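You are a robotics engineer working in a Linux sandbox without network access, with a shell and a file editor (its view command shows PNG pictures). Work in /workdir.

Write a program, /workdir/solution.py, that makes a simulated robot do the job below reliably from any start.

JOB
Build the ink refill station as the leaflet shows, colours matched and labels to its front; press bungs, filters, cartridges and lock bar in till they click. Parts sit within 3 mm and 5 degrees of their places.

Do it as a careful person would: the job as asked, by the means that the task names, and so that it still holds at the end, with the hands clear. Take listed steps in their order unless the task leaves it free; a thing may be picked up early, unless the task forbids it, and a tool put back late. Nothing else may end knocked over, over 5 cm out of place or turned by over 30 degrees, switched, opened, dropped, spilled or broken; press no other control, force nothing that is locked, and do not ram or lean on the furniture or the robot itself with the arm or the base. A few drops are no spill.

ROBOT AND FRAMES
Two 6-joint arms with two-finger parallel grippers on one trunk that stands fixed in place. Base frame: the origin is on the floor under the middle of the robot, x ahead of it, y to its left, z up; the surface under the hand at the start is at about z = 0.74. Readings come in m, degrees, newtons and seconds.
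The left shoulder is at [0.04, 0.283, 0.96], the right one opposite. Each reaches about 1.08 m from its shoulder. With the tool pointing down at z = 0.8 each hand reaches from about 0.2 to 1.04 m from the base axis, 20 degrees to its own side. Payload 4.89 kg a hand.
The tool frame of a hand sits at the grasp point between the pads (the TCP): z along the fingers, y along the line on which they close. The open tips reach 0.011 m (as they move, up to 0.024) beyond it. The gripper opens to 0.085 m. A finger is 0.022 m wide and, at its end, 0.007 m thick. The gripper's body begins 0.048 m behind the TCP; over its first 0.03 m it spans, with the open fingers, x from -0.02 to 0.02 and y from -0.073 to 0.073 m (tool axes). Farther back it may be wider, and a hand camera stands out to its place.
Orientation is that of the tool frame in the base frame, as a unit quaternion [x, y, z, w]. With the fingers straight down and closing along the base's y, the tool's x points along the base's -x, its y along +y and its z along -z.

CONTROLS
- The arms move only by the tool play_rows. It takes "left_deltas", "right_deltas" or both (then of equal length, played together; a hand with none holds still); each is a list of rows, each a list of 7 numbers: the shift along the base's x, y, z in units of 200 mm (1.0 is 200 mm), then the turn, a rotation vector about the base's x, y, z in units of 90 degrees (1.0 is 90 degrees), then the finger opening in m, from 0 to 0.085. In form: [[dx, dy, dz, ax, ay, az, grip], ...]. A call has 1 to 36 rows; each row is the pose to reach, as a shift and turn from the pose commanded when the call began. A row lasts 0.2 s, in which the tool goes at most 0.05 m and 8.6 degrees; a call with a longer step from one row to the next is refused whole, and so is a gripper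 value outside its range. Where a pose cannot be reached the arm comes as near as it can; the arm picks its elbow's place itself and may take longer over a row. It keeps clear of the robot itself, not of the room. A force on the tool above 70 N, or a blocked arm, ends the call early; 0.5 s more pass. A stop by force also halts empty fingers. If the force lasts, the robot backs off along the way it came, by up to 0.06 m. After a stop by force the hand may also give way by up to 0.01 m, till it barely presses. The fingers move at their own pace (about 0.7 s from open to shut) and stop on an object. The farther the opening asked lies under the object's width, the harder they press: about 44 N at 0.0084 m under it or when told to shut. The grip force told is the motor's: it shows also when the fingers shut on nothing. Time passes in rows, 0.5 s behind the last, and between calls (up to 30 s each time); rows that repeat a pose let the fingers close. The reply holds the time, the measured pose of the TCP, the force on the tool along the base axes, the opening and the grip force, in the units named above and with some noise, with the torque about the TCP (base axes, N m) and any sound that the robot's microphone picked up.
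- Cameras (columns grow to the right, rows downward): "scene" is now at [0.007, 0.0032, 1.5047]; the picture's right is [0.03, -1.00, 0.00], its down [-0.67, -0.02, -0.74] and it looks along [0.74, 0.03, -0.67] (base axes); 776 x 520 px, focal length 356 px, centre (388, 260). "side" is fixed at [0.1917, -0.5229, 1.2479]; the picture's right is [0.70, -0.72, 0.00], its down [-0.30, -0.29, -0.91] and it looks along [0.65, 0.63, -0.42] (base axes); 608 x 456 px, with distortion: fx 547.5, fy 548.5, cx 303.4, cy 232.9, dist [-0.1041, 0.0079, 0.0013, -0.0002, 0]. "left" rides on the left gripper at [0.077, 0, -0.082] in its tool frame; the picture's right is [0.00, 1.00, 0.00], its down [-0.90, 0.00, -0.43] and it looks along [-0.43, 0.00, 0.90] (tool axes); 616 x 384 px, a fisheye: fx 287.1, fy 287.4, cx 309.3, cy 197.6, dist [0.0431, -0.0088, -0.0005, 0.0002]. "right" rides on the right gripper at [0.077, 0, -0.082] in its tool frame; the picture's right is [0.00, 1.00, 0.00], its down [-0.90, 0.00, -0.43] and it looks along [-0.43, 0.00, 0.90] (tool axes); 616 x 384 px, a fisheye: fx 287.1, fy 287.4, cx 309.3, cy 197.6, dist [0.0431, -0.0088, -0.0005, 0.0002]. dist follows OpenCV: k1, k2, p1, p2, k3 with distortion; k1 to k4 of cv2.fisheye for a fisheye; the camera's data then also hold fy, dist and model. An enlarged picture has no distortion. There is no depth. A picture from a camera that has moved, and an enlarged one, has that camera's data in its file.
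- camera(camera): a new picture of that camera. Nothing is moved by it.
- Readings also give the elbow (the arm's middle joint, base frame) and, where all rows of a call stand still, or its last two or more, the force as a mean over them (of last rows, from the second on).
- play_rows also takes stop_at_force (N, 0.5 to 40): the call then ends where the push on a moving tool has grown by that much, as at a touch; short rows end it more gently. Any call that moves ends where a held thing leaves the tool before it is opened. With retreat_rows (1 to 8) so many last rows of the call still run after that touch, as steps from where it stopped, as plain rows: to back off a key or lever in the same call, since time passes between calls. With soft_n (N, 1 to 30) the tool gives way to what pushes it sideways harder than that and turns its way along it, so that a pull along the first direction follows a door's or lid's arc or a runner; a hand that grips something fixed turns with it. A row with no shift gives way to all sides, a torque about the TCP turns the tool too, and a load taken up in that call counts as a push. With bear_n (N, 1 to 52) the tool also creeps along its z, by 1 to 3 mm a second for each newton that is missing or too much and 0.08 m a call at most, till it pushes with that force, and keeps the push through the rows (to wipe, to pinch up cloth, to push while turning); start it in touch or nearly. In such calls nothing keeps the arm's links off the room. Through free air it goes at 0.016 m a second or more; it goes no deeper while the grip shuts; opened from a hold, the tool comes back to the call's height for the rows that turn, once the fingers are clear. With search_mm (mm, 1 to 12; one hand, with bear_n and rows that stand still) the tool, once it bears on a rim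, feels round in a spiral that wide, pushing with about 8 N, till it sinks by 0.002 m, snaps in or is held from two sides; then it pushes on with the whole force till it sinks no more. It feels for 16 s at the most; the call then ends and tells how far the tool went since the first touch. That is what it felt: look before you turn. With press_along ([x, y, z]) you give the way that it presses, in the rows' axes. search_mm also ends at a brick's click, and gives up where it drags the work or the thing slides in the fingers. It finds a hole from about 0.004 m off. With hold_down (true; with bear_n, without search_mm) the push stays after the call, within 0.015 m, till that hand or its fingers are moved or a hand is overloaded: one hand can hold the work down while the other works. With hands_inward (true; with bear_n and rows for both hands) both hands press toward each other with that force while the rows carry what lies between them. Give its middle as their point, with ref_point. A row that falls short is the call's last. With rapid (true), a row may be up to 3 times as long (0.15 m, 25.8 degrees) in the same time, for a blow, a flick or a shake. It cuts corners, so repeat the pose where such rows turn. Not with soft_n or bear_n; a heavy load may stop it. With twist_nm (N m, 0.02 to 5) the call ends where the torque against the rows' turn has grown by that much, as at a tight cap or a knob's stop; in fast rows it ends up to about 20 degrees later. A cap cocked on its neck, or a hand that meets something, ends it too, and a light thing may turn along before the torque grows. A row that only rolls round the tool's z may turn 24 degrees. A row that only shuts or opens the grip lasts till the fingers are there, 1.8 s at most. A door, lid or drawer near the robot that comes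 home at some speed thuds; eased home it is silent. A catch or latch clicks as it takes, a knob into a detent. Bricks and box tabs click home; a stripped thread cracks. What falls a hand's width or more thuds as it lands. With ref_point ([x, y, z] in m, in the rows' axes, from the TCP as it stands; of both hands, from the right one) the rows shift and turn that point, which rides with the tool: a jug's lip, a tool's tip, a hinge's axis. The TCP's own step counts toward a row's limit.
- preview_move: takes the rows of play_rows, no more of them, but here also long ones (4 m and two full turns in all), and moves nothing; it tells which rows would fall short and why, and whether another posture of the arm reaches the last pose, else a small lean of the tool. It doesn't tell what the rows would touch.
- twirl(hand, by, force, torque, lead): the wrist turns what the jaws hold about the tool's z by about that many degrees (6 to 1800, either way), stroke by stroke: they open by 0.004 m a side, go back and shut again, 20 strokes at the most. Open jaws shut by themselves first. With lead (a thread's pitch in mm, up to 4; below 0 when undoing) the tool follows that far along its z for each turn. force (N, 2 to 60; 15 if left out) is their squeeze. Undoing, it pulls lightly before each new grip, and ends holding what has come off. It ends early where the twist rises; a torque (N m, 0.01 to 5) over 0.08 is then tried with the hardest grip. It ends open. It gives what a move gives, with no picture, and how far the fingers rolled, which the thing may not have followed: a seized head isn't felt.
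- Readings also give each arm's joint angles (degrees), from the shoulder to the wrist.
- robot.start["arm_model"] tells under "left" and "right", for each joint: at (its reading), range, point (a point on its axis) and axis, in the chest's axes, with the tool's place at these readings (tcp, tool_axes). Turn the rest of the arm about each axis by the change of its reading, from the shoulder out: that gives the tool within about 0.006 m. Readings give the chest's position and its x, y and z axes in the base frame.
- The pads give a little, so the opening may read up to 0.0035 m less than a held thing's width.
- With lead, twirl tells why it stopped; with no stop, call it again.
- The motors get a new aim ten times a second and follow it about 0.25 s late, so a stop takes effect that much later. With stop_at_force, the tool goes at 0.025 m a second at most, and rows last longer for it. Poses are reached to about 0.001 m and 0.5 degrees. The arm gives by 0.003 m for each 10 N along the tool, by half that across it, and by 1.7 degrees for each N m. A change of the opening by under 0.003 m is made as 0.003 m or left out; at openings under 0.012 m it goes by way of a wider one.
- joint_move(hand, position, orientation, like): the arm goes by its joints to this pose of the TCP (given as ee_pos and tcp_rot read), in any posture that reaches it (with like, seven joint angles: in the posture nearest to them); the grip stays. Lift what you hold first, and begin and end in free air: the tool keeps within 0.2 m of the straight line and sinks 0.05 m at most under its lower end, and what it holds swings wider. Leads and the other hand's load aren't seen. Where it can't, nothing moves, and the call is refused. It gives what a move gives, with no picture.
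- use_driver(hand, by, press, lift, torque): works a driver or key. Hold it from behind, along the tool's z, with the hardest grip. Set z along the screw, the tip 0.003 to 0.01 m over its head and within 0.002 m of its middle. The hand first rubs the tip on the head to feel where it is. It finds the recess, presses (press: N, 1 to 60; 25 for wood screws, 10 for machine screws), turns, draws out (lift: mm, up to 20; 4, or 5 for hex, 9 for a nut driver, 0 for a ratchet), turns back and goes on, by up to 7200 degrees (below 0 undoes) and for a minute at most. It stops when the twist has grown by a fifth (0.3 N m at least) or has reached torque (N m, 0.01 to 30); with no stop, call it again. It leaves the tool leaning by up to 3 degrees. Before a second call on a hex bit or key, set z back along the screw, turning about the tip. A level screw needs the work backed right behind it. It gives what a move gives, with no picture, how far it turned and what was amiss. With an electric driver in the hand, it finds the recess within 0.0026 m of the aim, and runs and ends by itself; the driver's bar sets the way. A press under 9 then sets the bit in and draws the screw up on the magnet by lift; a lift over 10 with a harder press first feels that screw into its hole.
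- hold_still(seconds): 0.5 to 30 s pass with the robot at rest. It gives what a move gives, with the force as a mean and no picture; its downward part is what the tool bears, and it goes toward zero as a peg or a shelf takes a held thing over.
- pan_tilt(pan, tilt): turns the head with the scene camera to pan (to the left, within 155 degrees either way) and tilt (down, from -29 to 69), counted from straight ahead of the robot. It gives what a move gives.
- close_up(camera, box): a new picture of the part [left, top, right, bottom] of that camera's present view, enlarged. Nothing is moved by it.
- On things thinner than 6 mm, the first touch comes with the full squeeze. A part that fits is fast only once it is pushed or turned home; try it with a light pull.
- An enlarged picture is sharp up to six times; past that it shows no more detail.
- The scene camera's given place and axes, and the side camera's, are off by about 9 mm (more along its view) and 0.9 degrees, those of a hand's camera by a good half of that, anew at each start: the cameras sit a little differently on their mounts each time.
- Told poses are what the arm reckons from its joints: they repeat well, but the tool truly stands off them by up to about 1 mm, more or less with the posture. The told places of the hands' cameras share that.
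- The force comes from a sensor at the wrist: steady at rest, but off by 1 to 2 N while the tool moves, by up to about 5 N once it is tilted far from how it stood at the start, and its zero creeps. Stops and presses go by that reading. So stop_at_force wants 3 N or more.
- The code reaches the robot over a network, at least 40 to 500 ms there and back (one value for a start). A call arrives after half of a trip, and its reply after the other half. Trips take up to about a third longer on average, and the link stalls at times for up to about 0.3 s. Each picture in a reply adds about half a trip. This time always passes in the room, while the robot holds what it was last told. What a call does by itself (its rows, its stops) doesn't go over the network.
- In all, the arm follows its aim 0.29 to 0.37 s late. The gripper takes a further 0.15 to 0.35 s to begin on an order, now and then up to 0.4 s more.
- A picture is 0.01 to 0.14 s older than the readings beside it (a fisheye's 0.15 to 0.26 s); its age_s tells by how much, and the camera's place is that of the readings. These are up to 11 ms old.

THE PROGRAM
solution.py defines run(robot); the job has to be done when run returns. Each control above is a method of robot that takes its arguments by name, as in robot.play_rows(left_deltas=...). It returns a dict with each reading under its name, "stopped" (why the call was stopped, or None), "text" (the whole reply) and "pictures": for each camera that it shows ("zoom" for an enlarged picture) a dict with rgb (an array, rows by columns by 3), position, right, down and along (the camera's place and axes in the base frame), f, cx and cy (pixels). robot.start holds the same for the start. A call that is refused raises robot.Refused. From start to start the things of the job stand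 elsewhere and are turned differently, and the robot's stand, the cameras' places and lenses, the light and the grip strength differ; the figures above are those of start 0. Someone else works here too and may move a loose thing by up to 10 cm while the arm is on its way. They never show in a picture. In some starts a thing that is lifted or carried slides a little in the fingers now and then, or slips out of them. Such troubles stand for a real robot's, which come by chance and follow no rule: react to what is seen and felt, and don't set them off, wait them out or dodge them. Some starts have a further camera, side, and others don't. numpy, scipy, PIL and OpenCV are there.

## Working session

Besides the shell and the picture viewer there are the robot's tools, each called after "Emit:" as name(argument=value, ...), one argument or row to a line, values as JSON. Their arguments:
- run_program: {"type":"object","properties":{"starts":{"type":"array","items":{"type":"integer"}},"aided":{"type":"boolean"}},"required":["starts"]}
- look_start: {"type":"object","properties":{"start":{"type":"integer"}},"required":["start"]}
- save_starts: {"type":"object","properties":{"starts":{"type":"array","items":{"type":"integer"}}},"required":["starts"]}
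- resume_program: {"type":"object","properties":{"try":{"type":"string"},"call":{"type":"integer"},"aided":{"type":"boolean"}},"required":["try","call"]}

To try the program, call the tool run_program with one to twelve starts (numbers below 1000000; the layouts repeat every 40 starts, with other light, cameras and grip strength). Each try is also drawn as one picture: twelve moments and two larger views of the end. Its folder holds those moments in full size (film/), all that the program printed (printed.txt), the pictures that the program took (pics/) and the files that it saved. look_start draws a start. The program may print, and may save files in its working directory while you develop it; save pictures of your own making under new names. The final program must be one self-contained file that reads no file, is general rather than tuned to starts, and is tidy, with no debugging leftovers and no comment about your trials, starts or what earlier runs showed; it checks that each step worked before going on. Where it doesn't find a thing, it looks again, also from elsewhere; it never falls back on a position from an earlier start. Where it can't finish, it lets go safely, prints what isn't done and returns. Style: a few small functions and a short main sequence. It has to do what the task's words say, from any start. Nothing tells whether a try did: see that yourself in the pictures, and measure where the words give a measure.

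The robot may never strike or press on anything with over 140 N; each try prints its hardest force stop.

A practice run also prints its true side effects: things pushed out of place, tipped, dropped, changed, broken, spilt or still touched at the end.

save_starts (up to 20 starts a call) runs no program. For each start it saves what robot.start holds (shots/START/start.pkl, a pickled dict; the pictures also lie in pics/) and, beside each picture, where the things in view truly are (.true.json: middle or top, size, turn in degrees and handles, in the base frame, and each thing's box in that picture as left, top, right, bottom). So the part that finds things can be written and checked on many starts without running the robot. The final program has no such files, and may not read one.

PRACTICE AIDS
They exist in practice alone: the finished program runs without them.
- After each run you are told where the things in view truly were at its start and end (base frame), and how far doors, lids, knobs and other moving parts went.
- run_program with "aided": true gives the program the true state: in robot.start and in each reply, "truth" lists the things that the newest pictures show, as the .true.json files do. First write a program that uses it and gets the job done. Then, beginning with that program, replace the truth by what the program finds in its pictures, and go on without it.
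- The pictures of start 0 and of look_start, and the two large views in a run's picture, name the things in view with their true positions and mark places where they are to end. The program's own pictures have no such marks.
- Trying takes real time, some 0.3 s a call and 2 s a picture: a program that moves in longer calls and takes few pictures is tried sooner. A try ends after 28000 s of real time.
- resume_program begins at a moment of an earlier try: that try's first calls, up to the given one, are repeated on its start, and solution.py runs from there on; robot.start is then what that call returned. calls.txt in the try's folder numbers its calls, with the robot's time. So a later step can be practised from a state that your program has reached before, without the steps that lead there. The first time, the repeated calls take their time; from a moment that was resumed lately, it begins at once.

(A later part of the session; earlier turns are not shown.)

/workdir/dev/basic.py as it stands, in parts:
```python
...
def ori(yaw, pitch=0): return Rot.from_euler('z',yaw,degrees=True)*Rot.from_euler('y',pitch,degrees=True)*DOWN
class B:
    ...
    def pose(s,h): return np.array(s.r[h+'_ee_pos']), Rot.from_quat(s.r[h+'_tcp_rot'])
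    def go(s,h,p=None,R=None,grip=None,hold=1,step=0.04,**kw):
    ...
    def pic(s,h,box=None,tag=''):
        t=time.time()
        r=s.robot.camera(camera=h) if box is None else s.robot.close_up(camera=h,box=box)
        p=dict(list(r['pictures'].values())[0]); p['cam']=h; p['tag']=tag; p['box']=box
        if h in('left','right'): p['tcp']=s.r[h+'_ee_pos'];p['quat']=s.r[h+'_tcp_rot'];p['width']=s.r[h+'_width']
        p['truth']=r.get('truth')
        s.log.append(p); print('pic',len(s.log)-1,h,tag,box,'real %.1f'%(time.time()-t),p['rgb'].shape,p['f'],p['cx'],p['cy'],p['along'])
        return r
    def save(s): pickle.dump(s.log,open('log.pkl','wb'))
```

```bash
cd /workdir; D=$(ls -d runs/* | tail -1); ls $D $D/pics; cat $D/printed.txt
```

```text
runs/004_start0:
calls.txt
film
film.png
log.pkl
pics
printed.txt
solution.py

runs/004_start0/pics:
000_left.json
000_left.png
000_right.json
000_right.png
000_scene.json
000_scene.png
000_side.json
000_side.png
002_right.json
002_right.png
003_zoom.json
003_zoom.png
004_zoom.json
004_zoom.png
005_zoom.json
005_zoom.png
008_right.json
008_right.png
009_zoom.json
009_zoom.png
011_right.json
011_right.png
013_right.json
013_right.png
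016_right.json
016_right.png
019_right.json
019_right.png
020_side.json
020_side.png
023_right.json
023_right.png
027_left.json
027_left.png
031_left.json
031_left.png
032_side.json
032_side.png
go right t 2.7 real 1.6 pos [ 0.8654 -0.0209  0.934 ] err [-14.6 -20.9   4. ] [ 0.11 -0.11 -0.11] None F [-0.3, -0.5, 0.9] w 0.0852 0.0 [] [17.8, 74.1, 0.0, 1.3, 75.5, 89.9, 17.9]
t: 2.7
left_ee_pos: [0.5172, 0.2169, 1.0703]
left_tcp_rot: [0.001, 1.0, 0.0, 0.001]
left_force: [0.0, 0.5, -0.4]
left_ft_torque: [-0.07, 0.01, 0.01]
left_width: 0.0852
left_grasp_force: 0.0
left_joint angles: [8.5, -0.4, 0.0, 101.2, 100.8, 90.0, 8.3]
left_elbow: [0.056, 0.414, 1.3849]
right_ee_pos: [0.8654, -0.0209, 0.934]
right_tcp_rot: [0.001, 1.0, 0.001, 0.001]
right_force: [-0.3, -0.5, 0.9]
right_ft_torque: [0.08, -0.05, 0.0]
right_width: 0.0852
right_grasp_force: 0.0
right_joint angles: [17.8, 74.1, 0.0, 1.3, 75.5, 89.9, 17.9]
right_elbow: [0.4472, -0.289, 1.077]
right hand out of reach, approached as far as the arm can: row 9 (row 9: joint 3 at its end (1 is at the shoulder); short by 0.026 m and 0.0 degrees)
right joints allow a turn about the tool's z of: [150.0, -190.0]
chest position: [-0.0001, 0.0, 0.9599]
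chest axes: [[1.0, 0.0001, 0.0001], [-0.0001, 1.0, 0.0], [-0.0001, 0.0, 1.0]]
head pan, tilt: [2.0, 42.1]
['stopped', 'text', 't', 'left_ee_pos', 'left_tcp_rot', 'left_force', 'left_ft_torque', 'left_width', 'left_grasp_force', 'left_joint angles', 'left_elbow', 'right_ee_pos', 'right_tcp_rot', 'right_force', 'right_ft_torque', 'right_width', 'right_grasp_force', 'right_joint angles', 'right_elbow', 'right hand out of reach, approached as far as the arm can', "right joints allow a turn about the tool's z of", 'chest position', 'chest axes', 'head pan, tilt', 'pictures']
pic 0 right  None real 1.6 (384, 616, 3) 287.1 309.3 197.6 [ 4.330e-01  9.000e-04 -9.014e-01]
taken
['stopped', 'text', 'taken', 'pictures']
pic 1 right  [200, 100, 500, 290] real 1.5 (616, 616, 3) 508.8 209.6 313.9 [ 4.334e-01  9.000e-04 -9.012e-01]
1.77 times; it has an f, cx and cy of its own
pic 2 right  [0, 0, 616, 384] real 1.2 (616, 616, 3) 143.6 307.8 307.8 [ 0.4334  0.001  -0.9012]
0.50 times; it has an f, cx and cy of its own
pic 3 right  [300, 150, 400, 250] real 1.2 (616, 616, 3) 1702.2 55.7 292.6 [ 0.4335  0.001  -0.9012]
5.93 times; it has an f, cx and cy of its own
go right t 6.0 real 1.4 pos [ 0.8655 -0.021   0.9341] err [ 0.1 -0.1  0.1] None None F [-0.2, -0.1, 0.7] w 0.0 34.7 [] [17.8, 74.0, 0.0, 1.4, 75.6, 90.0, 17.9]
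pic 4 right  None real 1.7 (384, 616, 3) 287.1 309.3 197.6 [ 0.4335  0.0011 -0.9012]
pic 5 right  [230, 230, 390, 330] real 1.2 (616, 616, 3) 1010.8 305.1 -4.0 [ 0.4335  0.0011 -0.9012]
go right t 8.4 real 1.1 pos [ 0.8655 -0.021   0.9341] err [0. 0. 0.] None None F [0.0, -0.1, 0.6] w 0.03 0.0 [] [17.8, 74.0, 0.0, 1.4, 75.6, 90.0, 17.9]
pic 6 right  None real 1.4 (384, 616, 3) 287.1 309.3 197.6 [ 0.4335  0.001  -0.9012]
go right t 10.2 real 1.1 pos [ 0.8662 -0.0202  0.9332] err [-83.8 -70.2  33.2] [ 0.23 -0.34 -0.11] None F [-0.4, -0.6, 0.2] w 0.0852 0.1 [] [17.8, 74.2, 0.0, 1.2, 75.7, 90.0, 17.9]
pic 7 right  None real 1.4 (384, 616, 3) 287.1 309.3 197.6 [ 0.4354  0.0021 -0.9002]
go right t 11.3 real 0.6 pos [ 0.8662 -0.0202  0.9332] err [-133.8 -120.2   33.2] [ 0.23 -0.34 -0.11] None F [-0.3, -0.4, 0.5] w 0.0852 0.0 [] [17.8, 74.2, 0.0, 1.2, 75.7, 90.0, 17.9]
pic 8 right  None real 1.5 (384, 616, 3) 287.1 309.3 197.6 [ 0.4354  0.0021 -0.9002]
go right t 12.4 real 0.7 pos [ 0.8666 -0.0194  0.9326] err [-163.4 -149.4   32.6] [ 0.23 -0.46 -0.11] None F [-0.1, -0.1, 0.7] w 0.0852 0.1 [] [17.8, 74.3, 0.0, 1.2, 76.0, 89.9, 18.0]
go right t 13.4 real 0.7 pos [ 0.8689 -0.0171  0.9305] err [-81.1 -67.1  30.5] [  0.98  -0.63 -86.44] None F [-0.4, -0.1, 1.0] w 0.0852 0.0 [] [18.0, 74.3, 0.0, 1.5, 76.9, 90.0, 14.3]
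pic 9 right  None real 1.4 (384, 616, 3) 287.1 309.3 197.6 [ 0.4449  0.0322 -0.895 ]
pic 10 side  None real 0.8 (456, 608, 3) 547.5 303.4 232.9 [ 0.6509  0.6302 -0.4234]
go right t 14.7 real 0.7 pos [ 0.8686 -0.016   0.9307] err [-81.4 -66.   30.7] [ 0.34 -1.03  3.67] None F [0.3, -0.2, 0.9] w 0.0852 0.0 [] [18.0, 74.5, 0.0, 1.3, 76.8, 90.0, 14.4]
go right t 15.7 real 0.6 pos [ 0.8702 -0.0148  0.928 ] err [-79.8 -64.8  28. ] [-0.36 -1.62 89.88] None F [0.4, -0.7, 0.4] w 0.0852 0.1 [] [17.9, 74.7, 0.0, 1.2, 77.2, 89.6, 18.1]
pic 11 right  None real 1.4 (384, 616, 3) 287.1 309.3 197.6 [ 0.4483  0.0112 -0.8938]
go right t 18.7 real 2.0 pos [ 0.7004 -0.3001  0.9502] err [ 0.4 -0.1  0.2] [-0.34  0.   -0.23] None F [0.1, 0.2, 0.8] w 0.0852 0.1 [] [-1.2, 24.6, 0.0, 88.5, 113.1, 90.3, -1.0]
go left t 22.2 real 2.4 pos [0.8881 0.0739 0.94  ] err [-61.9  23.9  20. ] [ 0.08 -0.24 12.82] None F [-0.1, 0.8, -0.6] w 0.0852 0.1 [] [14.1, 73.2, 0.0, 2.1, 75.6, 90.2, -63.0]
pic 12 left  None real 1.5 (384, 616, 3) 287.1 309.3 197.6 [ 0.1008 -0.418  -0.9028]
go left t 23.4 real 0.7 pos [0.8885 0.0729 0.9391] err [-131.5   92.9   19.1] [-0.08 -0.41 12.34] None F [0.2, 0.2, -0.5] w 0.0852 0.0 [] [14.2, 73.8, 0.0, 1.1, 75.3, 90.1, -63.5]
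go left t 24.4 real 0.6 pos [0.9007 0.0986 0.9373] err [-119.3 -201.4   17.3] [-0.49 -0.49 11.28] None F [0.3, -0.1, -0.6] w 0.0852 0.0 [] [12.3, 74.0, 0.0, 1.1, 75.7, 89.6, -66.4]
pic 13 left  None real 1.8 (384, 616, 3) 287.1 309.3 197.6 [ 0.0926 -0.4299 -0.8981]
pic 14 side  None real 0.8 (456, 608, 3) 547.5 303.4 232.9 [ 0.6509  0.6302 -0.4234]
```

```bash
cd /workdir; cat > dev/mont.py <<'E'
import sys,pickle,numpy as np
from PIL import Image,ImageDraw
def mont(ims,out,cols=3,labels=None,scale=1):
    ims=[Image.fromarray(i) if isinstance(i,np.ndarray) else i for i in ims]
    if scale!=1: ims=[i.resize((int(i.width*scale),int(i.height*scale)),Image.LANCZOS) for i in ims]
    w=max(i.width for i in ims);h=max(i.height for i in ims)
    M=Image.new('RGB',(w*min(cols,len(ims)),h*((len(ims)+cols-1)//cols)))
    for k,i in enumerate(ims):
        M.paste(i,(k%cols*w,k//cols*h))
        if labels is not None: ImageDraw.Draw(M).text((k%cols*w+3,k//cols*h+3),str(labels[k]),fill=(255,0,0))
    M.save(out)
if __name__=='__main__':
    L=pickle.load(open(sys.argv[1]+'/log.pkl','rb'))
    idx=[int(a) for a in sys.argv[3:]]
    mont([L[i]['rgb'] for i in idx],'/workdir/dev/m.png',int(sys.argv[2]),idx)
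E
python3 dev/mont.py runs/004_start0 3 0 4 6 1 3 5
```

```text
(no output)
```

View /workdir/dev/m.png

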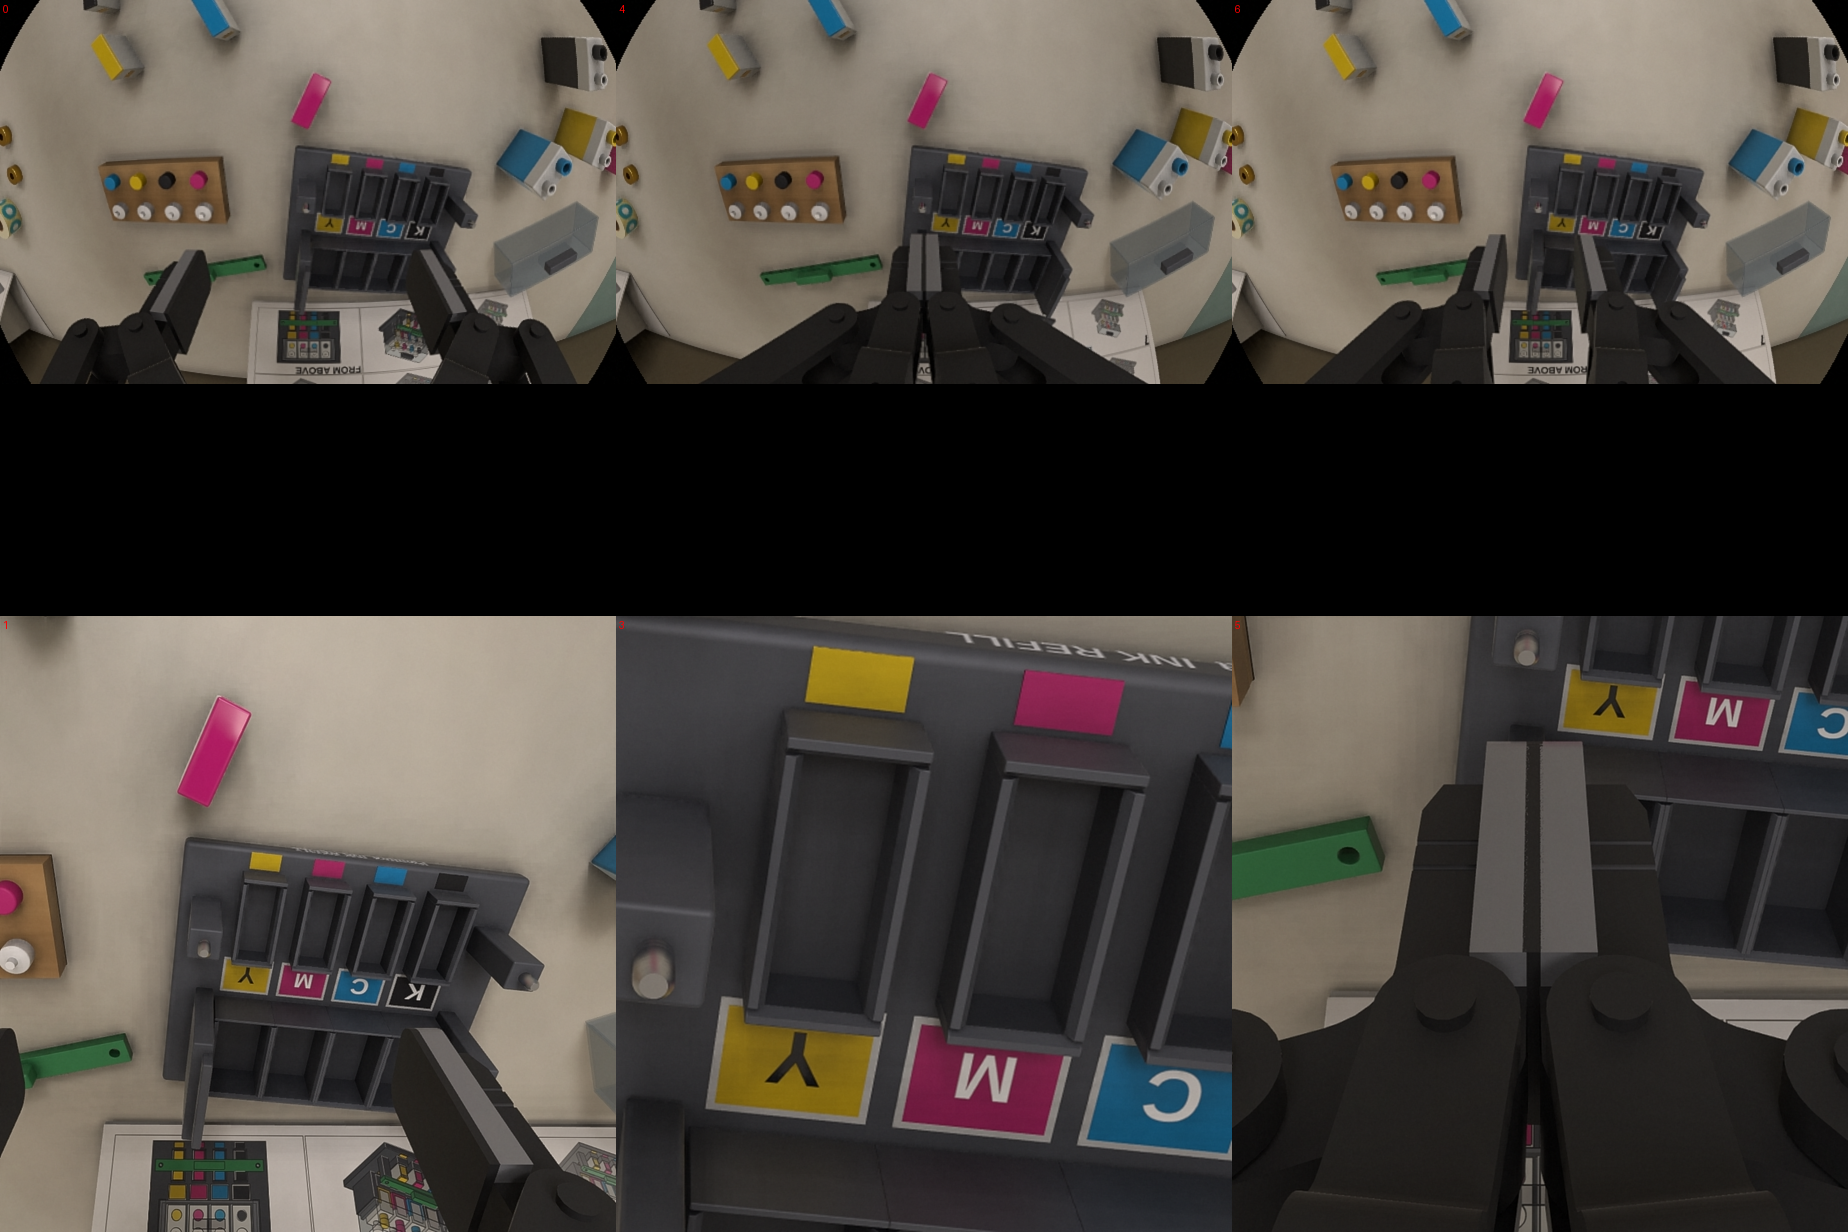

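```bash
cd /workdir; cat > dev/truth.py <<'E'
import json,glob
def truth(s):
    T={}
    for f in glob.glob(f'/workdir/shots/{s%40}/pics/*.true.json'):
        for t in json.load(open(f))['things']:
            T[(t['name'],tuple(t['centre']))]=t
    return list(T.values())
def tr(s,name): return [t for t in truth(s) if name in t['name']][0]
E
cat >> dev/basic.py <<'E'
def stretch(h,p,R):
    sg=1 if h=='left' else -1
    z=R.apply([0,0,1]); w=np.array(p)-0.242*z-[0.06,0.42*sg,0.96]
    az=np.arctan2(w[1],w[0])+sg*np.arcsin(0.134/np.hypot(*w[:2]))
    n=np.array([-np.sin(az),np.cos(az),0])
    a=np.cross(z,n); a/=np.linalg.norm(a)
    return np.linalg.norm(w+sg*0.134*n-0.1*a)
CAMP=np.array([0.077,0,-0.082]); c,s_=0.9023,0.4311
CAMR=np.array([[0,1,0],[-c,0,-s_],[-s_,0,c]])
def fish(v):
    r=np.hypot(v[0],v[1]);t=np.arctan2(r,v[2]);d=t*(1+.0431*t**2-.0088*t**4)
    return np.array([309.3,197.6])+287.2*d*v[:2]/max(r,1e-9)
def zoom(b,h,pt,rad,tag=''):
    p,R=b.pose(h); v=CAMR@(R.inv().apply(np.array(pt)-p)-CAMP)
    u=fish(v); k=max(50,287*np.arctan(rad/np.linalg.norm(v)))
    box=[int(max(0,u[0]-k)),int(max(0,u[1]-k)),int(min(616,u[0]+k)),int(min(384,u[1]+k))]
    return b.pic(h,box,tag)
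E
python3 - <<'E'
import sys; sys.path.insert(0,'/workdir/dev')
from truth import *; from basic import *
for s in range(40):
    b=tr(s,'base');print(s,b['centre'][:2],b['yaw'],'hood',tr(s,'hood')['centre'][:2],tr(s,'hood')['yaw'],'cy',tr(s,'cyan ink')['centre'][:2],'mc',tr(s,'magenta refill')['centre'][:2])
print(stretch('right',[0.8654,-0.0209,0.934],ori(0)),stretch('left',[0.8885,0.0729,0.9391],ori(0)), ori(0,-30).apply([0,0,1]))
E
```

```text
0 [0.954, 0.051] -97.0 hood [0.986, 0.309] -67.0 cy [0.862, 0.217] mc [0.816, -0.019]
1 [0.947, 0.048] -79.0 hood [0.962, 0.271] -116.0 cy [0.745, 0.158] mc [0.831, -0.128]
2 [0.902, 0.067] -96.0 hood [0.94, 0.312] -87.0 cy [0.854, 0.221] mc [0.702, -0.018]
3 [0.913, 0.056] -93.0 hood [0.971, 0.26] -84.0 cy [0.777, 0.19] mc [0.787, -0.022]
4 [0.943, 0.045] -96.0 hood [0.95, 0.344] -91.0 cy [0.916, 0.181] mc [0.747, -0.091]
5 [0.885, 0.038] -92.0 hood [0.94, 0.342] -74.0 cy [0.778, 0.216] mc [0.726, -0.013]
6 [0.868, 0.042] -86.0 hood [0.94, 0.246] -83.0 cy [0.787, 0.182] mc [0.759, -0.109]
7 [0.934, 0.059] -105.0 hood [0.952, 0.334] -85.0 cy [0.742, 0.169] mc [0.773, -0.047]
8 [0.9, 0.051] -99.0 hood [0.967, 0.33] -64.0 cy [0.837, 0.21] mc [0.831, -0.132]
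9 [0.856, 0.072] -98.0 hood [0.947, 0.28] -72.0 cy [0.823, 0.22] mc [0.82, -0.132]
10 [0.894, 0.062] -97.0 hood [1.0, 0.322] -69.0 cy [0.769, 0.228] mc [0.75, 0.002]
11 [0.929, 0.08] -84.0 hood [0.949, 0.341] -100.0 cy [0.755, 0.092] mc [0.791, -0.028]
12 [0.9, 0.041] -90.0 hood [1.0, 0.303] -93.0 cy [0.755, 0.098] mc [0.725, -0.055]
13 [0.861, 0.077] -83.0 hood [0.962, 0.295] -86.0 cy [0.846, 0.223] mc [0.794, -0.112]
14 [0.873, 0.038] -88.0 hood [0.975, 0.306] -105.0 cy [0.872, 0.212] mc [0.8, -0.107]
15 [0.926, 0.057] -98.0 hood [0.964, 0.283] -77.0 cy [0.765, 0.159] mc [0.711, 0.04]
16 [0.922, 0.06] -78.0 hood [0.99, 0.271] -91.0 cy [0.844, 0.219] mc [0.904, -0.078]
17 [0.939, 0.054] -74.0 hood [0.921, 0.282] -74.0 cy [0.738, 0.135] mc [0.875, -0.087]
18 [0.933, 0.059] -68.0 hood [0.881, 0.334] -86.0 cy [0.855, 0.214] mc [0.761, -0.022]
19 [0.951, 0.054] -78.0 hood [0.976, 0.278] -103.0 cy [0.805, 0.149] mc [0.708, 0.002]
20 [0.952, 0.056] -72.0 hood [0.955, 0.333] -104.0 cy [0.747, 0.195] mc [0.786, -0.117]
21 [0.938, 0.071] -81.0 hood [0.981, 0.299] -103.0 cy [0.838, 0.215] mc [0.771, -0.06]
22 [0.909, 0.048] -84.0 hood [0.959, 0.29] -85.0 cy [0.741, 0.1] mc [0.938, -0.088]
23 [0.954, 0.047] -92.0 hood [0.962, 0.266] -111.0 cy [0.717, 0.108] mc [0.808, -0.074]
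24 [0.876, 0.06] -74.0 hood [0.996, 0.316] -98.0 cy [0.879, 0.226] mc [0.846, -0.079]
25 [0.856, 0.046] -99.0 hood [0.971, 0.303] -101.0 cy [0.705, 0.118] mc [0.685, 0.031]
26 [0.897, 0.052] -78.0 hood [0.956, 0.312] -79.0 cy [0.849, 0.209] mc [0.693, -0.009]
27 [0.94, 0.081] -94.0 hood [0.927, 0.282] -96.0 cy [0.74, 0.131] mc [0.76, -0.059]
28 [0.874, 0.058] -95.0 hood [0.976, 0.336] -96.0 cy [0.873, 0.208] mc [0.731, 0.009]
29 [0.916, 0.06] -79.0 hood [0.978, 0.341] -93.0 cy [0.755, 0.195] mc [0.739, -0.006]
30 [0.902, 0.075] -84.0 hood [0.937, 0.329] -76.0 cy [0.751, 0.173] mc [0.813, -0.127]
31 [0.885, 0.052] -104.0 hood [0.969, 0.302] -87.0 cy [0.736, 0.129] mc [0.822, -0.108]
32 [0.881, 0.046] -96.0 hood [0.963, 0.262] -105.0 cy [0.761, 0.195] mc [0.747, -0.044]
33 [0.853, 0.05] -107.0 hood [1.024, 0.297] -97.0 cy [0.765, 0.223] mc [0.814, -0.093]
34 [0.876, 0.042] -92.0 hood [0.973, 0.329] -95.0 cy [0.748, 0.198] mc [0.838, -0.083]
35 [0.877, 0.065] -85.0 hood [0.98, 0.275] -85.0 cy [0.732, 0.112] mc [0.706, -0.029]
36 [0.917, 0.067] -94.0 hood [0.969, 0.283] -92.0 cy [0.729, 0.185] mc [0.796, -0.07]
37 [0.954, 0.064] -110.0 hood [0.926, 0.322] -105.0 cy [0.799, 0.142] mc [0.718, -0.013]
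38 [0.864, 0.07] -85.0 hood [0.949, 0.334] -85.0 cy [0.833, 0.215] mc [0.724, 0.016]
39 [0.921, 0.069] -80.0 hood [0.922, 0.304] -85.0 cy [0.78, 0.125] mc [0.742, 0.0]
0.8178549749698824 0.8186427072931047 [ 0.5        0.        -0.8660254]
```

```bash
cd /workdir; cat >> dev/basic.py <<'E'
def viewpose(pt,yaw,pitch,dist,ang=22):
    R=Rot.from_euler('y',-pitch,degrees=True)*ori(yaw)
    a=np.radians(ang)
    return np.array(pt)-R.apply(CAMP+dist*np.array([-np.sin(a),0,np.cos(a)])),R
def look(b,h,pt,yaw,pitch,dist,rad,tag,ang=22):
    p,R=viewpose(pt,yaw,pitch,dist,ang)
    st=stretch(h,p,R)
    print(tag,yaw,pitch,p.round(3),round(st,3))
    if b is None or st>0.812: return
    b.go(h,p,R,hold=2); zoom(b,h,pt,rad,tag)
E
cat dev/basic.py > solution.py; cat >> solution.py <<'E'
def run(robot):
    b=B(robot) if robot else None
    base=[0.853,0.05,0.765]
    for yaw,pitch,d,ang in [(0,15,.26,15),(0,40,.26,20),(50,20,.25,18),(90,15,.25,18),(0,10,.22,5),(-45,20,.25,18),(-90,15,.25,18)]:
        look(b,'left',base,yaw,pitch,d,0.13,'base',ang)
    tank=[0.765,0.223,0.79]
    for yaw,pitch,d,ang in [(-90,0,.2,25),(-40,0,.2,25),(0,0,.2,0),(0,35,.22,25),(50,10,.2,25),(90,0,.2,25)]:
        look(b,'left',tank,yaw,pitch,d,0.05,'tank',ang)
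    hood=[1.024,0.297,0.77]
    for yaw,pitch,d,ang in [(45,30,.22,15),(0,25,.22,0),(0,35,.24,25),(-60,30,.22,20)]:
        look(b,'left',hood,yaw,pitch,d,0.1,'hood',ang)
    if b:
        b.go('left',[0.6,0.3,0.95],ori(0))
        for g in (0.085,0.05,0.02,0): b.go('left',grip=g,hold=2); b.pic('left',[160,200,460,384] if g>0.03 else [230,200,390,360],'finger')
        b.go('left',[0.5,0.45,0.97],ori(0),grip=0.085)
    for yaw,pitch,d,ang in [(0,20,.26,15),(-60,30,.26,15),(0,35,.24,20),(60,20,.25,18),(90,20,.25,18)]:
        look(b,'right',base,yaw,pitch,d,0.13,'base',ang)
    tray=[0.91,-0.17,0.76]
    for yaw,pitch,d,ang in [(90,20,.18,20),(0,20,.17,0),(0,35,.2,25),(-60,25,.18,20)]:
        look(b,'right',tray,yaw,pitch,d,0.09,'tray',ang)
    bar=[0.99,-0.14,0.75]
    for yaw,pitch,d,ang in [(-45,35,.24,15),(0,30,.2,0),(0,40,.24,25),(60,35,.22,20)]:
        look(b,'right',bar,yaw,pitch,d,0.12,'bar',ang)
    cart=[0.814,-0.093,0.765]
    for yaw,pitch,d,ang in [(90,0,.18,28),(45,0,.18,28),(0,0,.17,0),(0,30,.2,25),(-70,0,.18,28)]:
        look(b,'right',cart,yaw,pitch,d,0.04,'cart',ang)
    if not b: return
    b.go('right',[0.6,-0.3,0.95],ori(0))
    for g in (0.085,0.05,0.02,0): b.go('right',grip=g,hold=2); b.pic('right',[160,200,460,384] if g>0.03 else [230,200,390,360],'finger')
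    b.go('right',[0.5,-0.45,0.97],ori(0),grip=0.085)
    b.save()
E
python3 -c "
import solution; solution.run(None)"
```

```text
base 0 15 [0.819 0.05  0.931] 0.703
base 0 40 [0.74  0.05  0.882] 0.55
base 50 20 [0.8   0.05  0.911] 0.664
base 90 15 [0.813 0.05  0.915] 0.694
base 0 10 [0.886 0.05  0.91 ] 0.777
base -45 20 [0.8   0.05  0.911] 0.663
base -90 15 [0.813 0.05  0.915] 0.694
tank -90 0 [0.765 0.231 0.889] 0.641
tank -40 0 [0.759 0.228 0.889] 0.636
tank 0 0 [0.842 0.223 0.908] 0.721
tank 0 35 [0.685 0.223 0.877] 0.429
tank 50 10 [0.743 0.217 0.887] 0.58
tank 90 0 [0.765 0.215 0.889] 0.645
hood 45 30 [0.971 0.311 0.89 ] 0.705
hood 0 25 [1.035 0.297 0.928] 0.794
hood 0 35 [0.926 0.297 0.867] 0.645
hood -60 30 [0.962 0.295 0.878] 0.698
base 0 20 [0.804 0.05  0.927] 0.724
base -60 30 [0.773 0.042 0.914] 0.66
base 0 35 [0.767 0.05  0.88 ] 0.643
base 60 20 [0.8   0.05  0.911] 0.717
base 90 20 [0.8   0.05  0.911] 0.717
tray 90 20 [ 0.88  -0.155  0.842] 0.682
tray 0 20 [ 0.952 -0.17   0.869] 0.75
tray 0 35 [ 0.847 -0.17   0.837] 0.6
tray -60 25 [ 0.88  -0.183  0.842] 0.656
bar -45 35 [ 0.913 -0.151  0.879] 0.672
bar 0 30 [ 0.998 -0.14   0.891] 0.771
bar 0 40 [ 0.884 -0.14   0.838] 0.635
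bar 60 35 [ 0.919 -0.138  0.853] 0.68
cart 90 0 [ 0.814 -0.101  0.842] 0.719
cart 45 0 [ 0.809 -0.098  0.842] 0.715
cart 0 0 [ 0.891 -0.093  0.853] 0.794
cart 0 30 [ 0.758 -0.093  0.847] 0.564
cart -70 0 [ 0.811 -0.086  0.842] 0.722
```

Emit:
run_program(
  starts=[33],
)

```text
start 33: the program ran to its end; ended at 145 s after 90 calls; force stops 0; side effects: none; picture: runs/005_start33/film.png
truly, at the start (base frame, m): refill station base middle [0.853, 0.05, 0.779], turned -107.0 degrees; black ink tank middle [0.756, 0.328, 0.779], turned -68.0 degrees; cyan ink tank middle [0.765, 0.223, 0.779], turned -126.0 degrees; magenta ink tank middle [0.834, 0.419, 0.779], turned -86.0 degrees; yellow ink tank middle [0.854, 0.29, 0.779], turned -82.0 degrees; clear dust hood middle [1.024, 0.297, 0.772], turned -97.0 degrees; black rubber bung middle [0.903, -0.175, 0.758], turned -94.0 degrees; white air filter middle [0.941, -0.141, 0.76], turned -94.0 degrees; black refill cartridge middle [0.84, -0.257, 0.761], turned -77.0 degrees; cyan rubber bung middle [0.898, -0.247, 0.758], turned -94.0 degrees; white air filter middle [0.939, -0.177, 0.76], turned -94.0 degrees; cyan refill cartridge middle [0.75, -0.103, 0.761], turned -91.0 degrees; magenta rubber bung middle [0.905, -0.139, 0.758], turned -94.0 degrees; white air filter middle [0.937, -0.213, 0.76], turned -94.0 degrees; magenta refill cartridge middle [0.814, -0.093, 0.761], turned -94.0 degrees; yellow rubber bung middle [0.901, -0.211, 0.758], turned -94.0 degrees
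truly, at the end (base frame, m): refill station base middle [0.853, 0.05, 0.779], turned -107.0 degrees; black ink tank middle [0.756, 0.328, 0.779], turned -68.0 degrees; cyan ink tank middle [0.765, 0.223, 0.779], turned -126.0 degrees; magenta ink tank middle [0.834, 0.419, 0.779], turned -86.0 degrees; yellow ink tank middle [0.854, 0.29, 0.779], turned -82.0 degrees; clear dust hood middle [1.024, 0.297, 0.772], turned -97.0 degrees; black rubber bung middle [0.903, -0.175, 0.758], turned -94.0 degrees; white air filter middle [0.941, -0.141, 0.76], turned -94.0 degrees; black refill cartridge middle [0.84, -0.257, 0.761], turned -77.0 degrees; cyan rubber bung middle [0.898, -0.247, 0.758], turned -94.0 degrees; white air filter middle [0.939, -0.177, 0.76], turned -94.0 degrees; cyan refill cartridge middle [0.75, -0.103, 0.761], turned -91.0 degrees; magenta rubber bung middle [0.905, -0.139, 0.758], turned -94.0 degrees; white air filter middle [0.937, -0.213, 0.76], turned -94.0 degrees; magenta refill cartridge middle [0.814, -0.093, 0.761], turned -94.0 degrees; yellow rubber bung middle [0.901, -0.211, 0.758], turned -94.0 degrees
] real 1.8 (616, 616, 3) 1362.5 301.7 250.6 [ 0.3048  0.3047 -0.9024]
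cart 0 0 [ 0.891 -0.093  0.853] 0.794
go right t 122.5 real 2.5 pos [ 0.8904 -0.0929  0.8524] err [-0.6  0.1 -0.6] [ 0.23  0.   -0.34] None F [-0.1, -0.2, 0.0] w 0.0851 0.1 [] [12.8, 67.1, 0.0, 27.4, 94.5, 89.8, 13.2]
pic 36 right cart [241, 3, 374, 136] real 2.3 (616, 616, 3) 1054.1 315.8 844.7 [ 4.299e-01  8.000e-04 -9.029e-01]
cart 0 30 [ 0.758 -0.093  0.847] 0.564
go right t 125.2 real 1.8 pos [ 0.7583 -0.0928  0.8475] err [0.4 0.2 0.3] [-0.28 -0.27  0.16] None F [0.7, 0.2, -0.2] w 0.0851 0.2 [] [18.0, 41.1, 0.0, 92.8, 162.9, 99.0, 15.4]
pic 37 right cart [252, 136, 366, 250] real 1.9 (616, 616, 3) 1513.5 309.5 333.2 [ 8.255e-01  7.000e-04 -5.644e-01]
cart -70 0 [ 0.811 -0.086  0.842] 0.722
go right t 129.1 real 3.0 pos [ 0.8112 -0.0854  0.8416] err [-0.2  0.5 -0.3] [ 0.07  0.09 -0.21] None F [-0.4, 0.2, -0.1] w 0.0851 0.2 [] [14.6, 53.4, 0.0, 55.9, 109.2, 89.9, 84.8]
pic 38 right cart [246, 148, 372, 273] real 2.6 (616, 616, 3) 1355.7 309.4 243.3 [ 0.1455 -0.4023 -0.9039]
go right t 132.7 real 2.5 pos [ 0.5999 -0.2999  0.9499] err [-0.1  0.1 -0.1] [0.23 0.11 0.11] None F [0.5, 0.5, -0.5] w 0.0851 0.1 [] [-1.6, 12.3, 0.0, 105.6, 117.8, 89.8, -1.7]
go right t 134.4 real 1.3 pos [ 0.5999 -0.3001  0.9495] err [ 0.  -0.2 -0.4] None None F [0.5, 0.3, -0.5] w 0.0851 0.1 [] [-1.6, 12.3, 0.0, 105.6, 117.9, 89.8, -1.7]
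pic 39 right finger [160, 200, 460, 384] real 1.8 (616, 616, 3) 464.7 306.0 114.6 [ 0.4295  0.0048 -0.9031]
go right t 137.2 real 1.7 pos [ 0.5999 -0.3001  0.9496] err [0.  0.  0.1] None None F [0.3, 0.3, -0.4] w 0.0504 0.0 [] [-1.6, 12.3, 0.0, 105.6, 117.9, 89.8, -1.7]
pic 40 right finger [160, 200, 460, 384] real 2.4 (616, 616, 3) 464.7 306.0 114.6 [ 0.4295  0.0049 -0.9031]
go right t 139.9 real 1.9 pos [ 0.5999 -0.3001  0.9496] err [0. 0. 0.] None None F [0.2, 0.4, -0.5] w 0.0203 0.1 [] [-1.6, 12.3, 0.0, 105.6, 117.9, 89.8, -1.7]
pic 41 right finger [230, 200, 390, 360] real 1.7 (616, 616, 3) 973.7 305.0 -8.5 [ 0.4295  0.0049 -0.9031]
go right t 142.4 real 1.7 pos [ 0.5999 -0.3001  0.9496] err [0. 0. 0.] None None F [0.4, 0.2, -0.4] w 0.0 31.7 [] [-1.6, 12.3, 0.0, 105.6, 117.9, 89.8, -1.7]
pic 42 right finger [230, 200, 390, 360] real 1.8 (616, 616, 3) 973.7 305.0 -8.5 [ 0.4295  0.0048 -0.9031]
go right t 145.2 real 1.5 pos [ 0.5003 -0.4503  0.97  ] err [ 0.3 -0.3  0. ] [-0.11  0.11  0.11] None F [0.2, 0.6, -0.2] w 0.0851 0.1 [] [-21.5, -4.2, 0.0, 120.2, 115.9, 90.1, -21.6]
```

```bash
cd /workdir; D=$(ls -d runs/* | tail -1); echo $D; grep '^go' $D/printed.txt | cut -c1-130 | head -24; python3 dev/mont.py $D 3 0 1 2 3 4 6
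```

```text
runs/005_start33
go left t 2.7 real 1.7 pos [0.819  0.0501 0.9307] err [ 0.4  0.1 -0.2] [-0.13  0.07  0.1 ] None F [0.1, -0.5, 0.5] w 0.0851 0.1 []
go left t 5.5 real 1.7 pos [0.7389 0.0498 0.8821] err [-0.6 -0.2  0.4] [0.11 0.01 0.04] None F [0.0, -1.2, 0.4] w 0.0851 0.1 [] [2
go left t 8.9 real 2.3 pos [0.7998 0.0507 0.9109] err [ 0.2  0.9 -0.4] [ 0.04 -0.2  -0.14] None F [0.2, -1.2, 0.0] w 0.0851 0.0 []
go left t 12.0 real 1.5 pos [0.8127 0.049  0.9153] err [ 0.  -0.7 -0.2] [-0.02 -0.11  0.16] None F [0.0, 0.0, 0.4] w 0.0851 0.1 []
go left t 16.3 real 2.0 pos [0.8862 0.0503 0.9105] err [0.1 0.3 0.4] [ 0.11 -0.1   0.01] None F [-0.4, -0.5, 0.0] w 0.0851 0.1 [] 
go left t 19.5 real 1.5 pos [0.7991 0.0505 0.9109] err [-0.5  0.3 -0.4] [ 0.33 -0.06 -0.21] None F [0.4, -1.2, 0.4] w 0.0851 0.0 [
go left t 22.7 real 1.8 pos [0.8137 0.05   0.916 ] err [ 1.  -0.3  0.5] [-0.18  0.21  0.14] None F [0.4, -0.2, 0.3] w 0.0851 0.1 [
go left t 25.6 real 1.6 pos [0.7641 0.2304 0.8888] err [-0.9 -0.1 -0.5] [ 0.41 -0.24 -0.  ] None F [0.5, -0.3, -0.3] w 0.0851 0.0 
go left t 29.0 real 1.5 pos [0.76   0.2277 0.8899] err [ 0.8 -0.1  0.6] [-0.08 -0.22  0.23] None F [0.1, 0.1, 0.1] w 0.0851 0.0 []
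go left t 32.0 real 1.5 pos [0.8415 0.2231 0.9077] err [-0.5  0.1 -0.3] [-0.34  0.11 -0.11] None F [-0.2, -0.1, 0.6] w 0.0851 0.1 
go left t 35.0 real 1.9 pos [0.6846 0.2232 0.8772] err [0.  0.2 0.2] [ 0.18 -0.17  0.18] None F [0.5, -0.8, 0.3] w 0.0851 0.0 [] [
go left t 38.3 real 2.1 pos [0.7425 0.2168 0.8864] err [-0.5 -0.4 -0.5] [-0.02 -0.01 -0.01] None F [0.0, -0.7, 0.3] w 0.0851 0.2 [
go left t 41.4 real 2.1 pos [0.7655 0.2154 0.8895] err [ 0.5 -0.1  0.2] [-0.16 -0.32 -0.16] None F [0.6, -0.1, 0.0] w 0.0851 0.1 [
go left t 44.8 real 2.3 pos [0.9712 0.3123 0.8897] err [ 0.2  1.1 -0.4] [0.06 0.06 0.18] None F [0.6, -1.1, 0.7] w 0.0851 0.0 [] [
go left t 48.0 real 2.0 pos [1.0357 0.2963 0.9278] err [ 0.2 -0.7  0.2] [ 0.14  0.04 -0.09] None F [0.5, -0.8, 0.3] w 0.0851 0.0 [
go left t 50.9 real 1.8 pos [0.9256 0.2966 0.868 ] err [-0.7 -0.4  1. ] [ 0.03 -0.02 -0.11] None F [1.2, -1.4, 0.7] w 0.0851 0.0 [
go left t 54.5 real 2.4 pos [0.9627 0.2955 0.8776] err [ 0.3  0.  -0.9] [-0.14  0.2   0.25] None F [0.4, -0.8, 0.4] w 0.0851 0.0 [
go left t 58.3 real 2.6 pos [0.5999 0.3005 0.9499] err [-0.1  0.5 -0.1] [ 0.23 -0.23  0.11] None F [0.4, 0.2, -0.3] w 0.0851 0.1 [
go left t 59.9 real 2.0 pos [0.5999 0.3006 0.9498] err [ 0.   0.1 -0.1] None None F [0.5, 0.2, -0.2] w 0.0851 0.1 [] [-1.5, 12.2, 
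go left t 62.4 real 1.5 pos [0.5999 0.3006 0.9498] err [0. 0. 0.] None None F [0.5, 0.2, -0.4] w 0.0504 0.0 [] [-1.5, 12.2, 0.0, 1
go left t 65.2 real 1.5 pos [0.5999 0.3005 0.9498] err [ 0.  -0.1  0. ] None None F [0.7, 0.2, -0.3] w 0.0203 0.0 [] [-1.5, 12.2, 
go left t 67.8 real 1.6 pos [0.5999 0.3005 0.9498] err [0. 0. 0.] None None F [0.8, 0.2, -0.1] w 0.0 31.1 [] [-1.5, 12.2, 0.0, 105
go left t 70.4 real 1.8 pos [0.5003 0.4495 0.9704] err [ 0.3 -0.5  0.4] [-0.23  0.11  0.  ] None F [1.0, -0.1, 0.6] w 0.0851 0.1 [
go right t 73.8 real 3.4 pos [0.804  0.0501 0.9272] err [-0.3  0.1 -0.1] [ 0.02 -0.04 -0.11] None F [-0.4, -0.4, -0.3] w 0.0851 0.
```

View /workdir/dev/m.png

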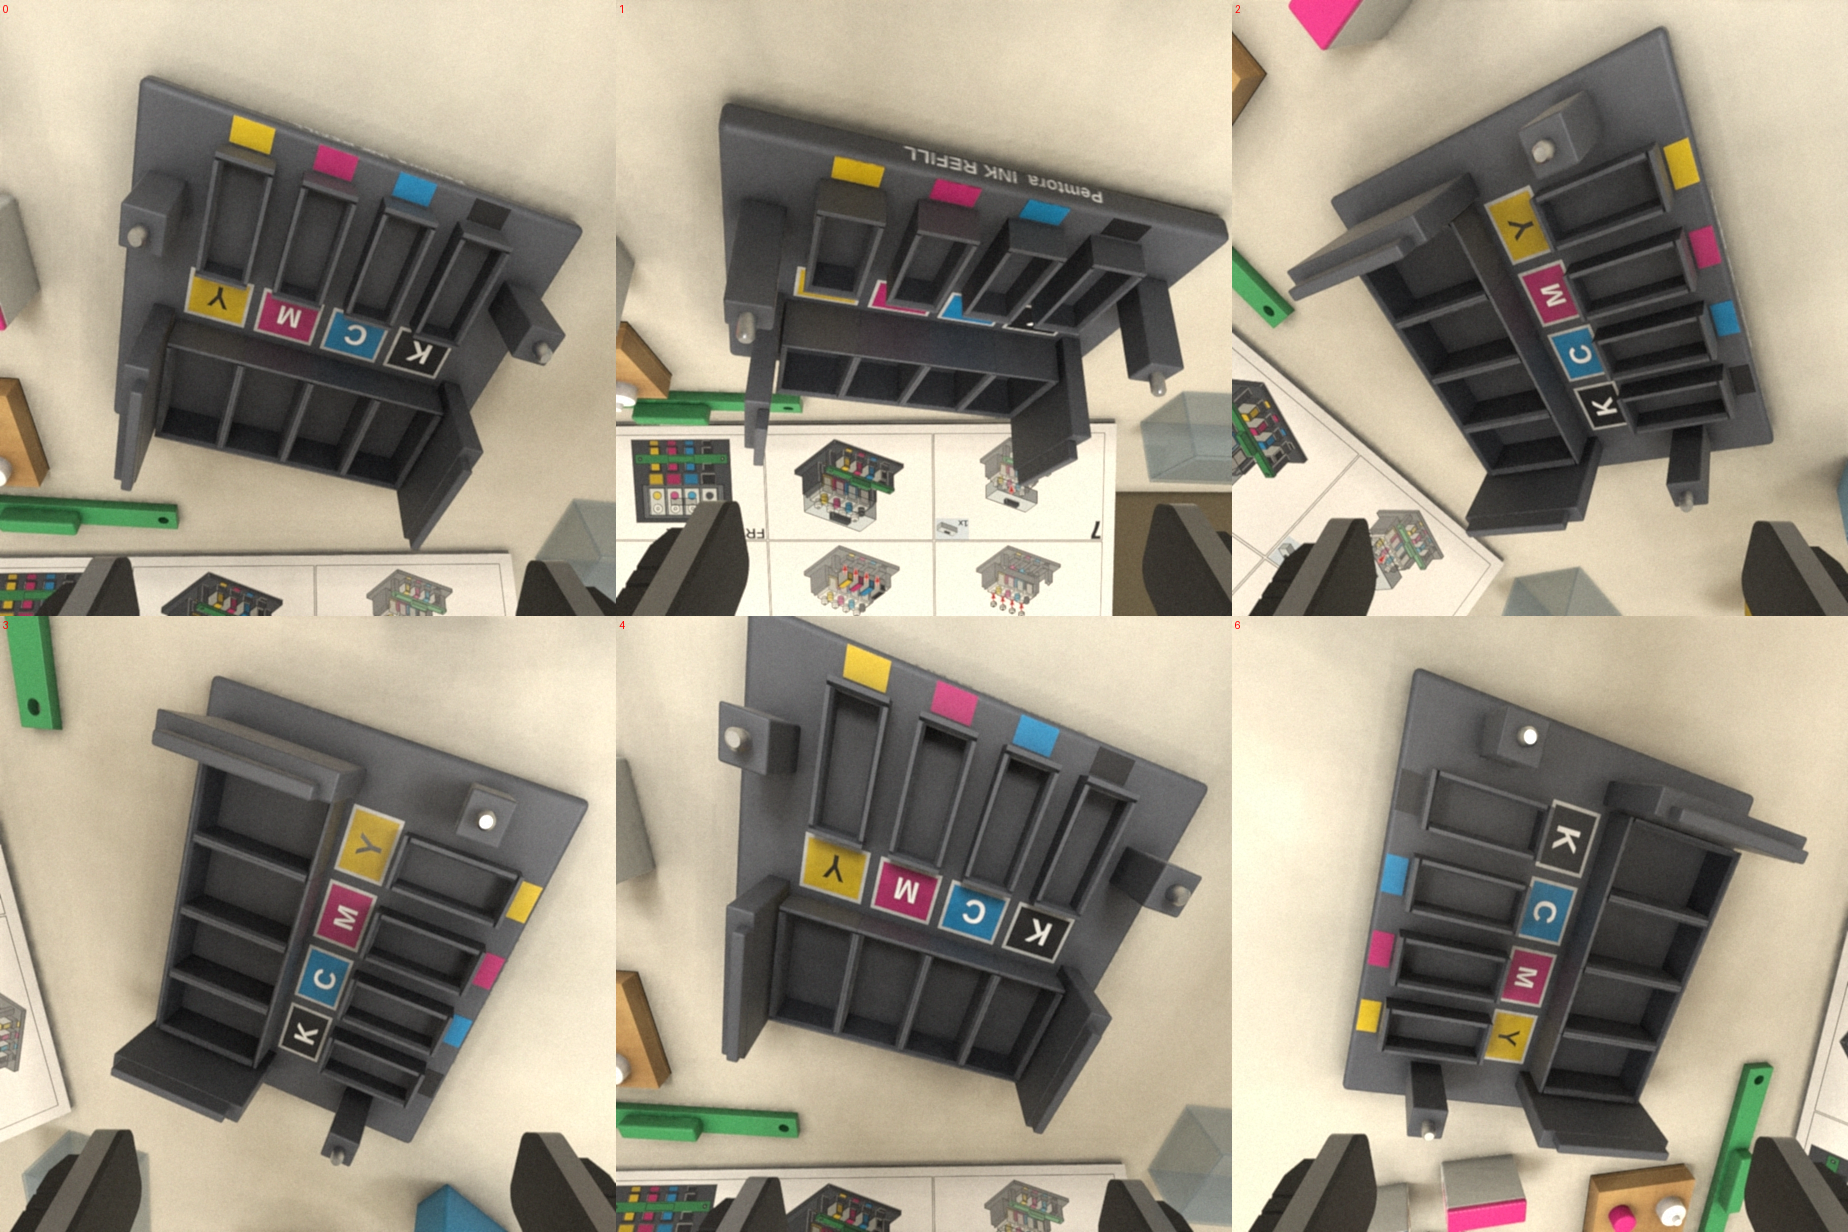

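```bash
cd /workdir; python3 - <<'E'
import sys; sys.path.insert(0,'dev')
from mont import *
L=pickle.load(open('runs/005_start33/log.pkl','rb'))
print([(i,p['tag']) for i,p in enumerate(L)])
idx=[7,9,10,13,14,15,26,27,31,33,34,36]
mont([L[i]['rgb'] for i in idx],'dev/m.png',4,idx,0.75)
E
```

```text
[(0, 'base'), (1, 'base'), (2, 'base'), (3, 'base'), (4, 'base'), (5, 'base'), (6, 'base'), (7, 'tank'), (8, 'tank'), (9, 'tank'), (10, 'tank'), (11, 'tank'), (12, 'tank'), (13, 'hood'), (14, 'hood'), (15, 'hood'), (16, 'hood'), (17, 'finger'), (18, 'finger'), (19, 'finger'), (20, 'finger'), (21, 'base'), (22, 'base'), (23, 'base'), (24, 'base'), (25, 'base'), (26, 'tray'), (27, 'tray'), (28, 'tray'), (29, 'tray'), (30, 'bar'), (31, 'bar'), (32, 'bar'), (33, 'bar'), (34, 'cart'), (35, 'cart'), (36, 'cart'), (37, 'cart'), (38, 'cart'), (39, 'finger'), (40, 'finger'), (41, 'finger'), (42, 'finger')]
```

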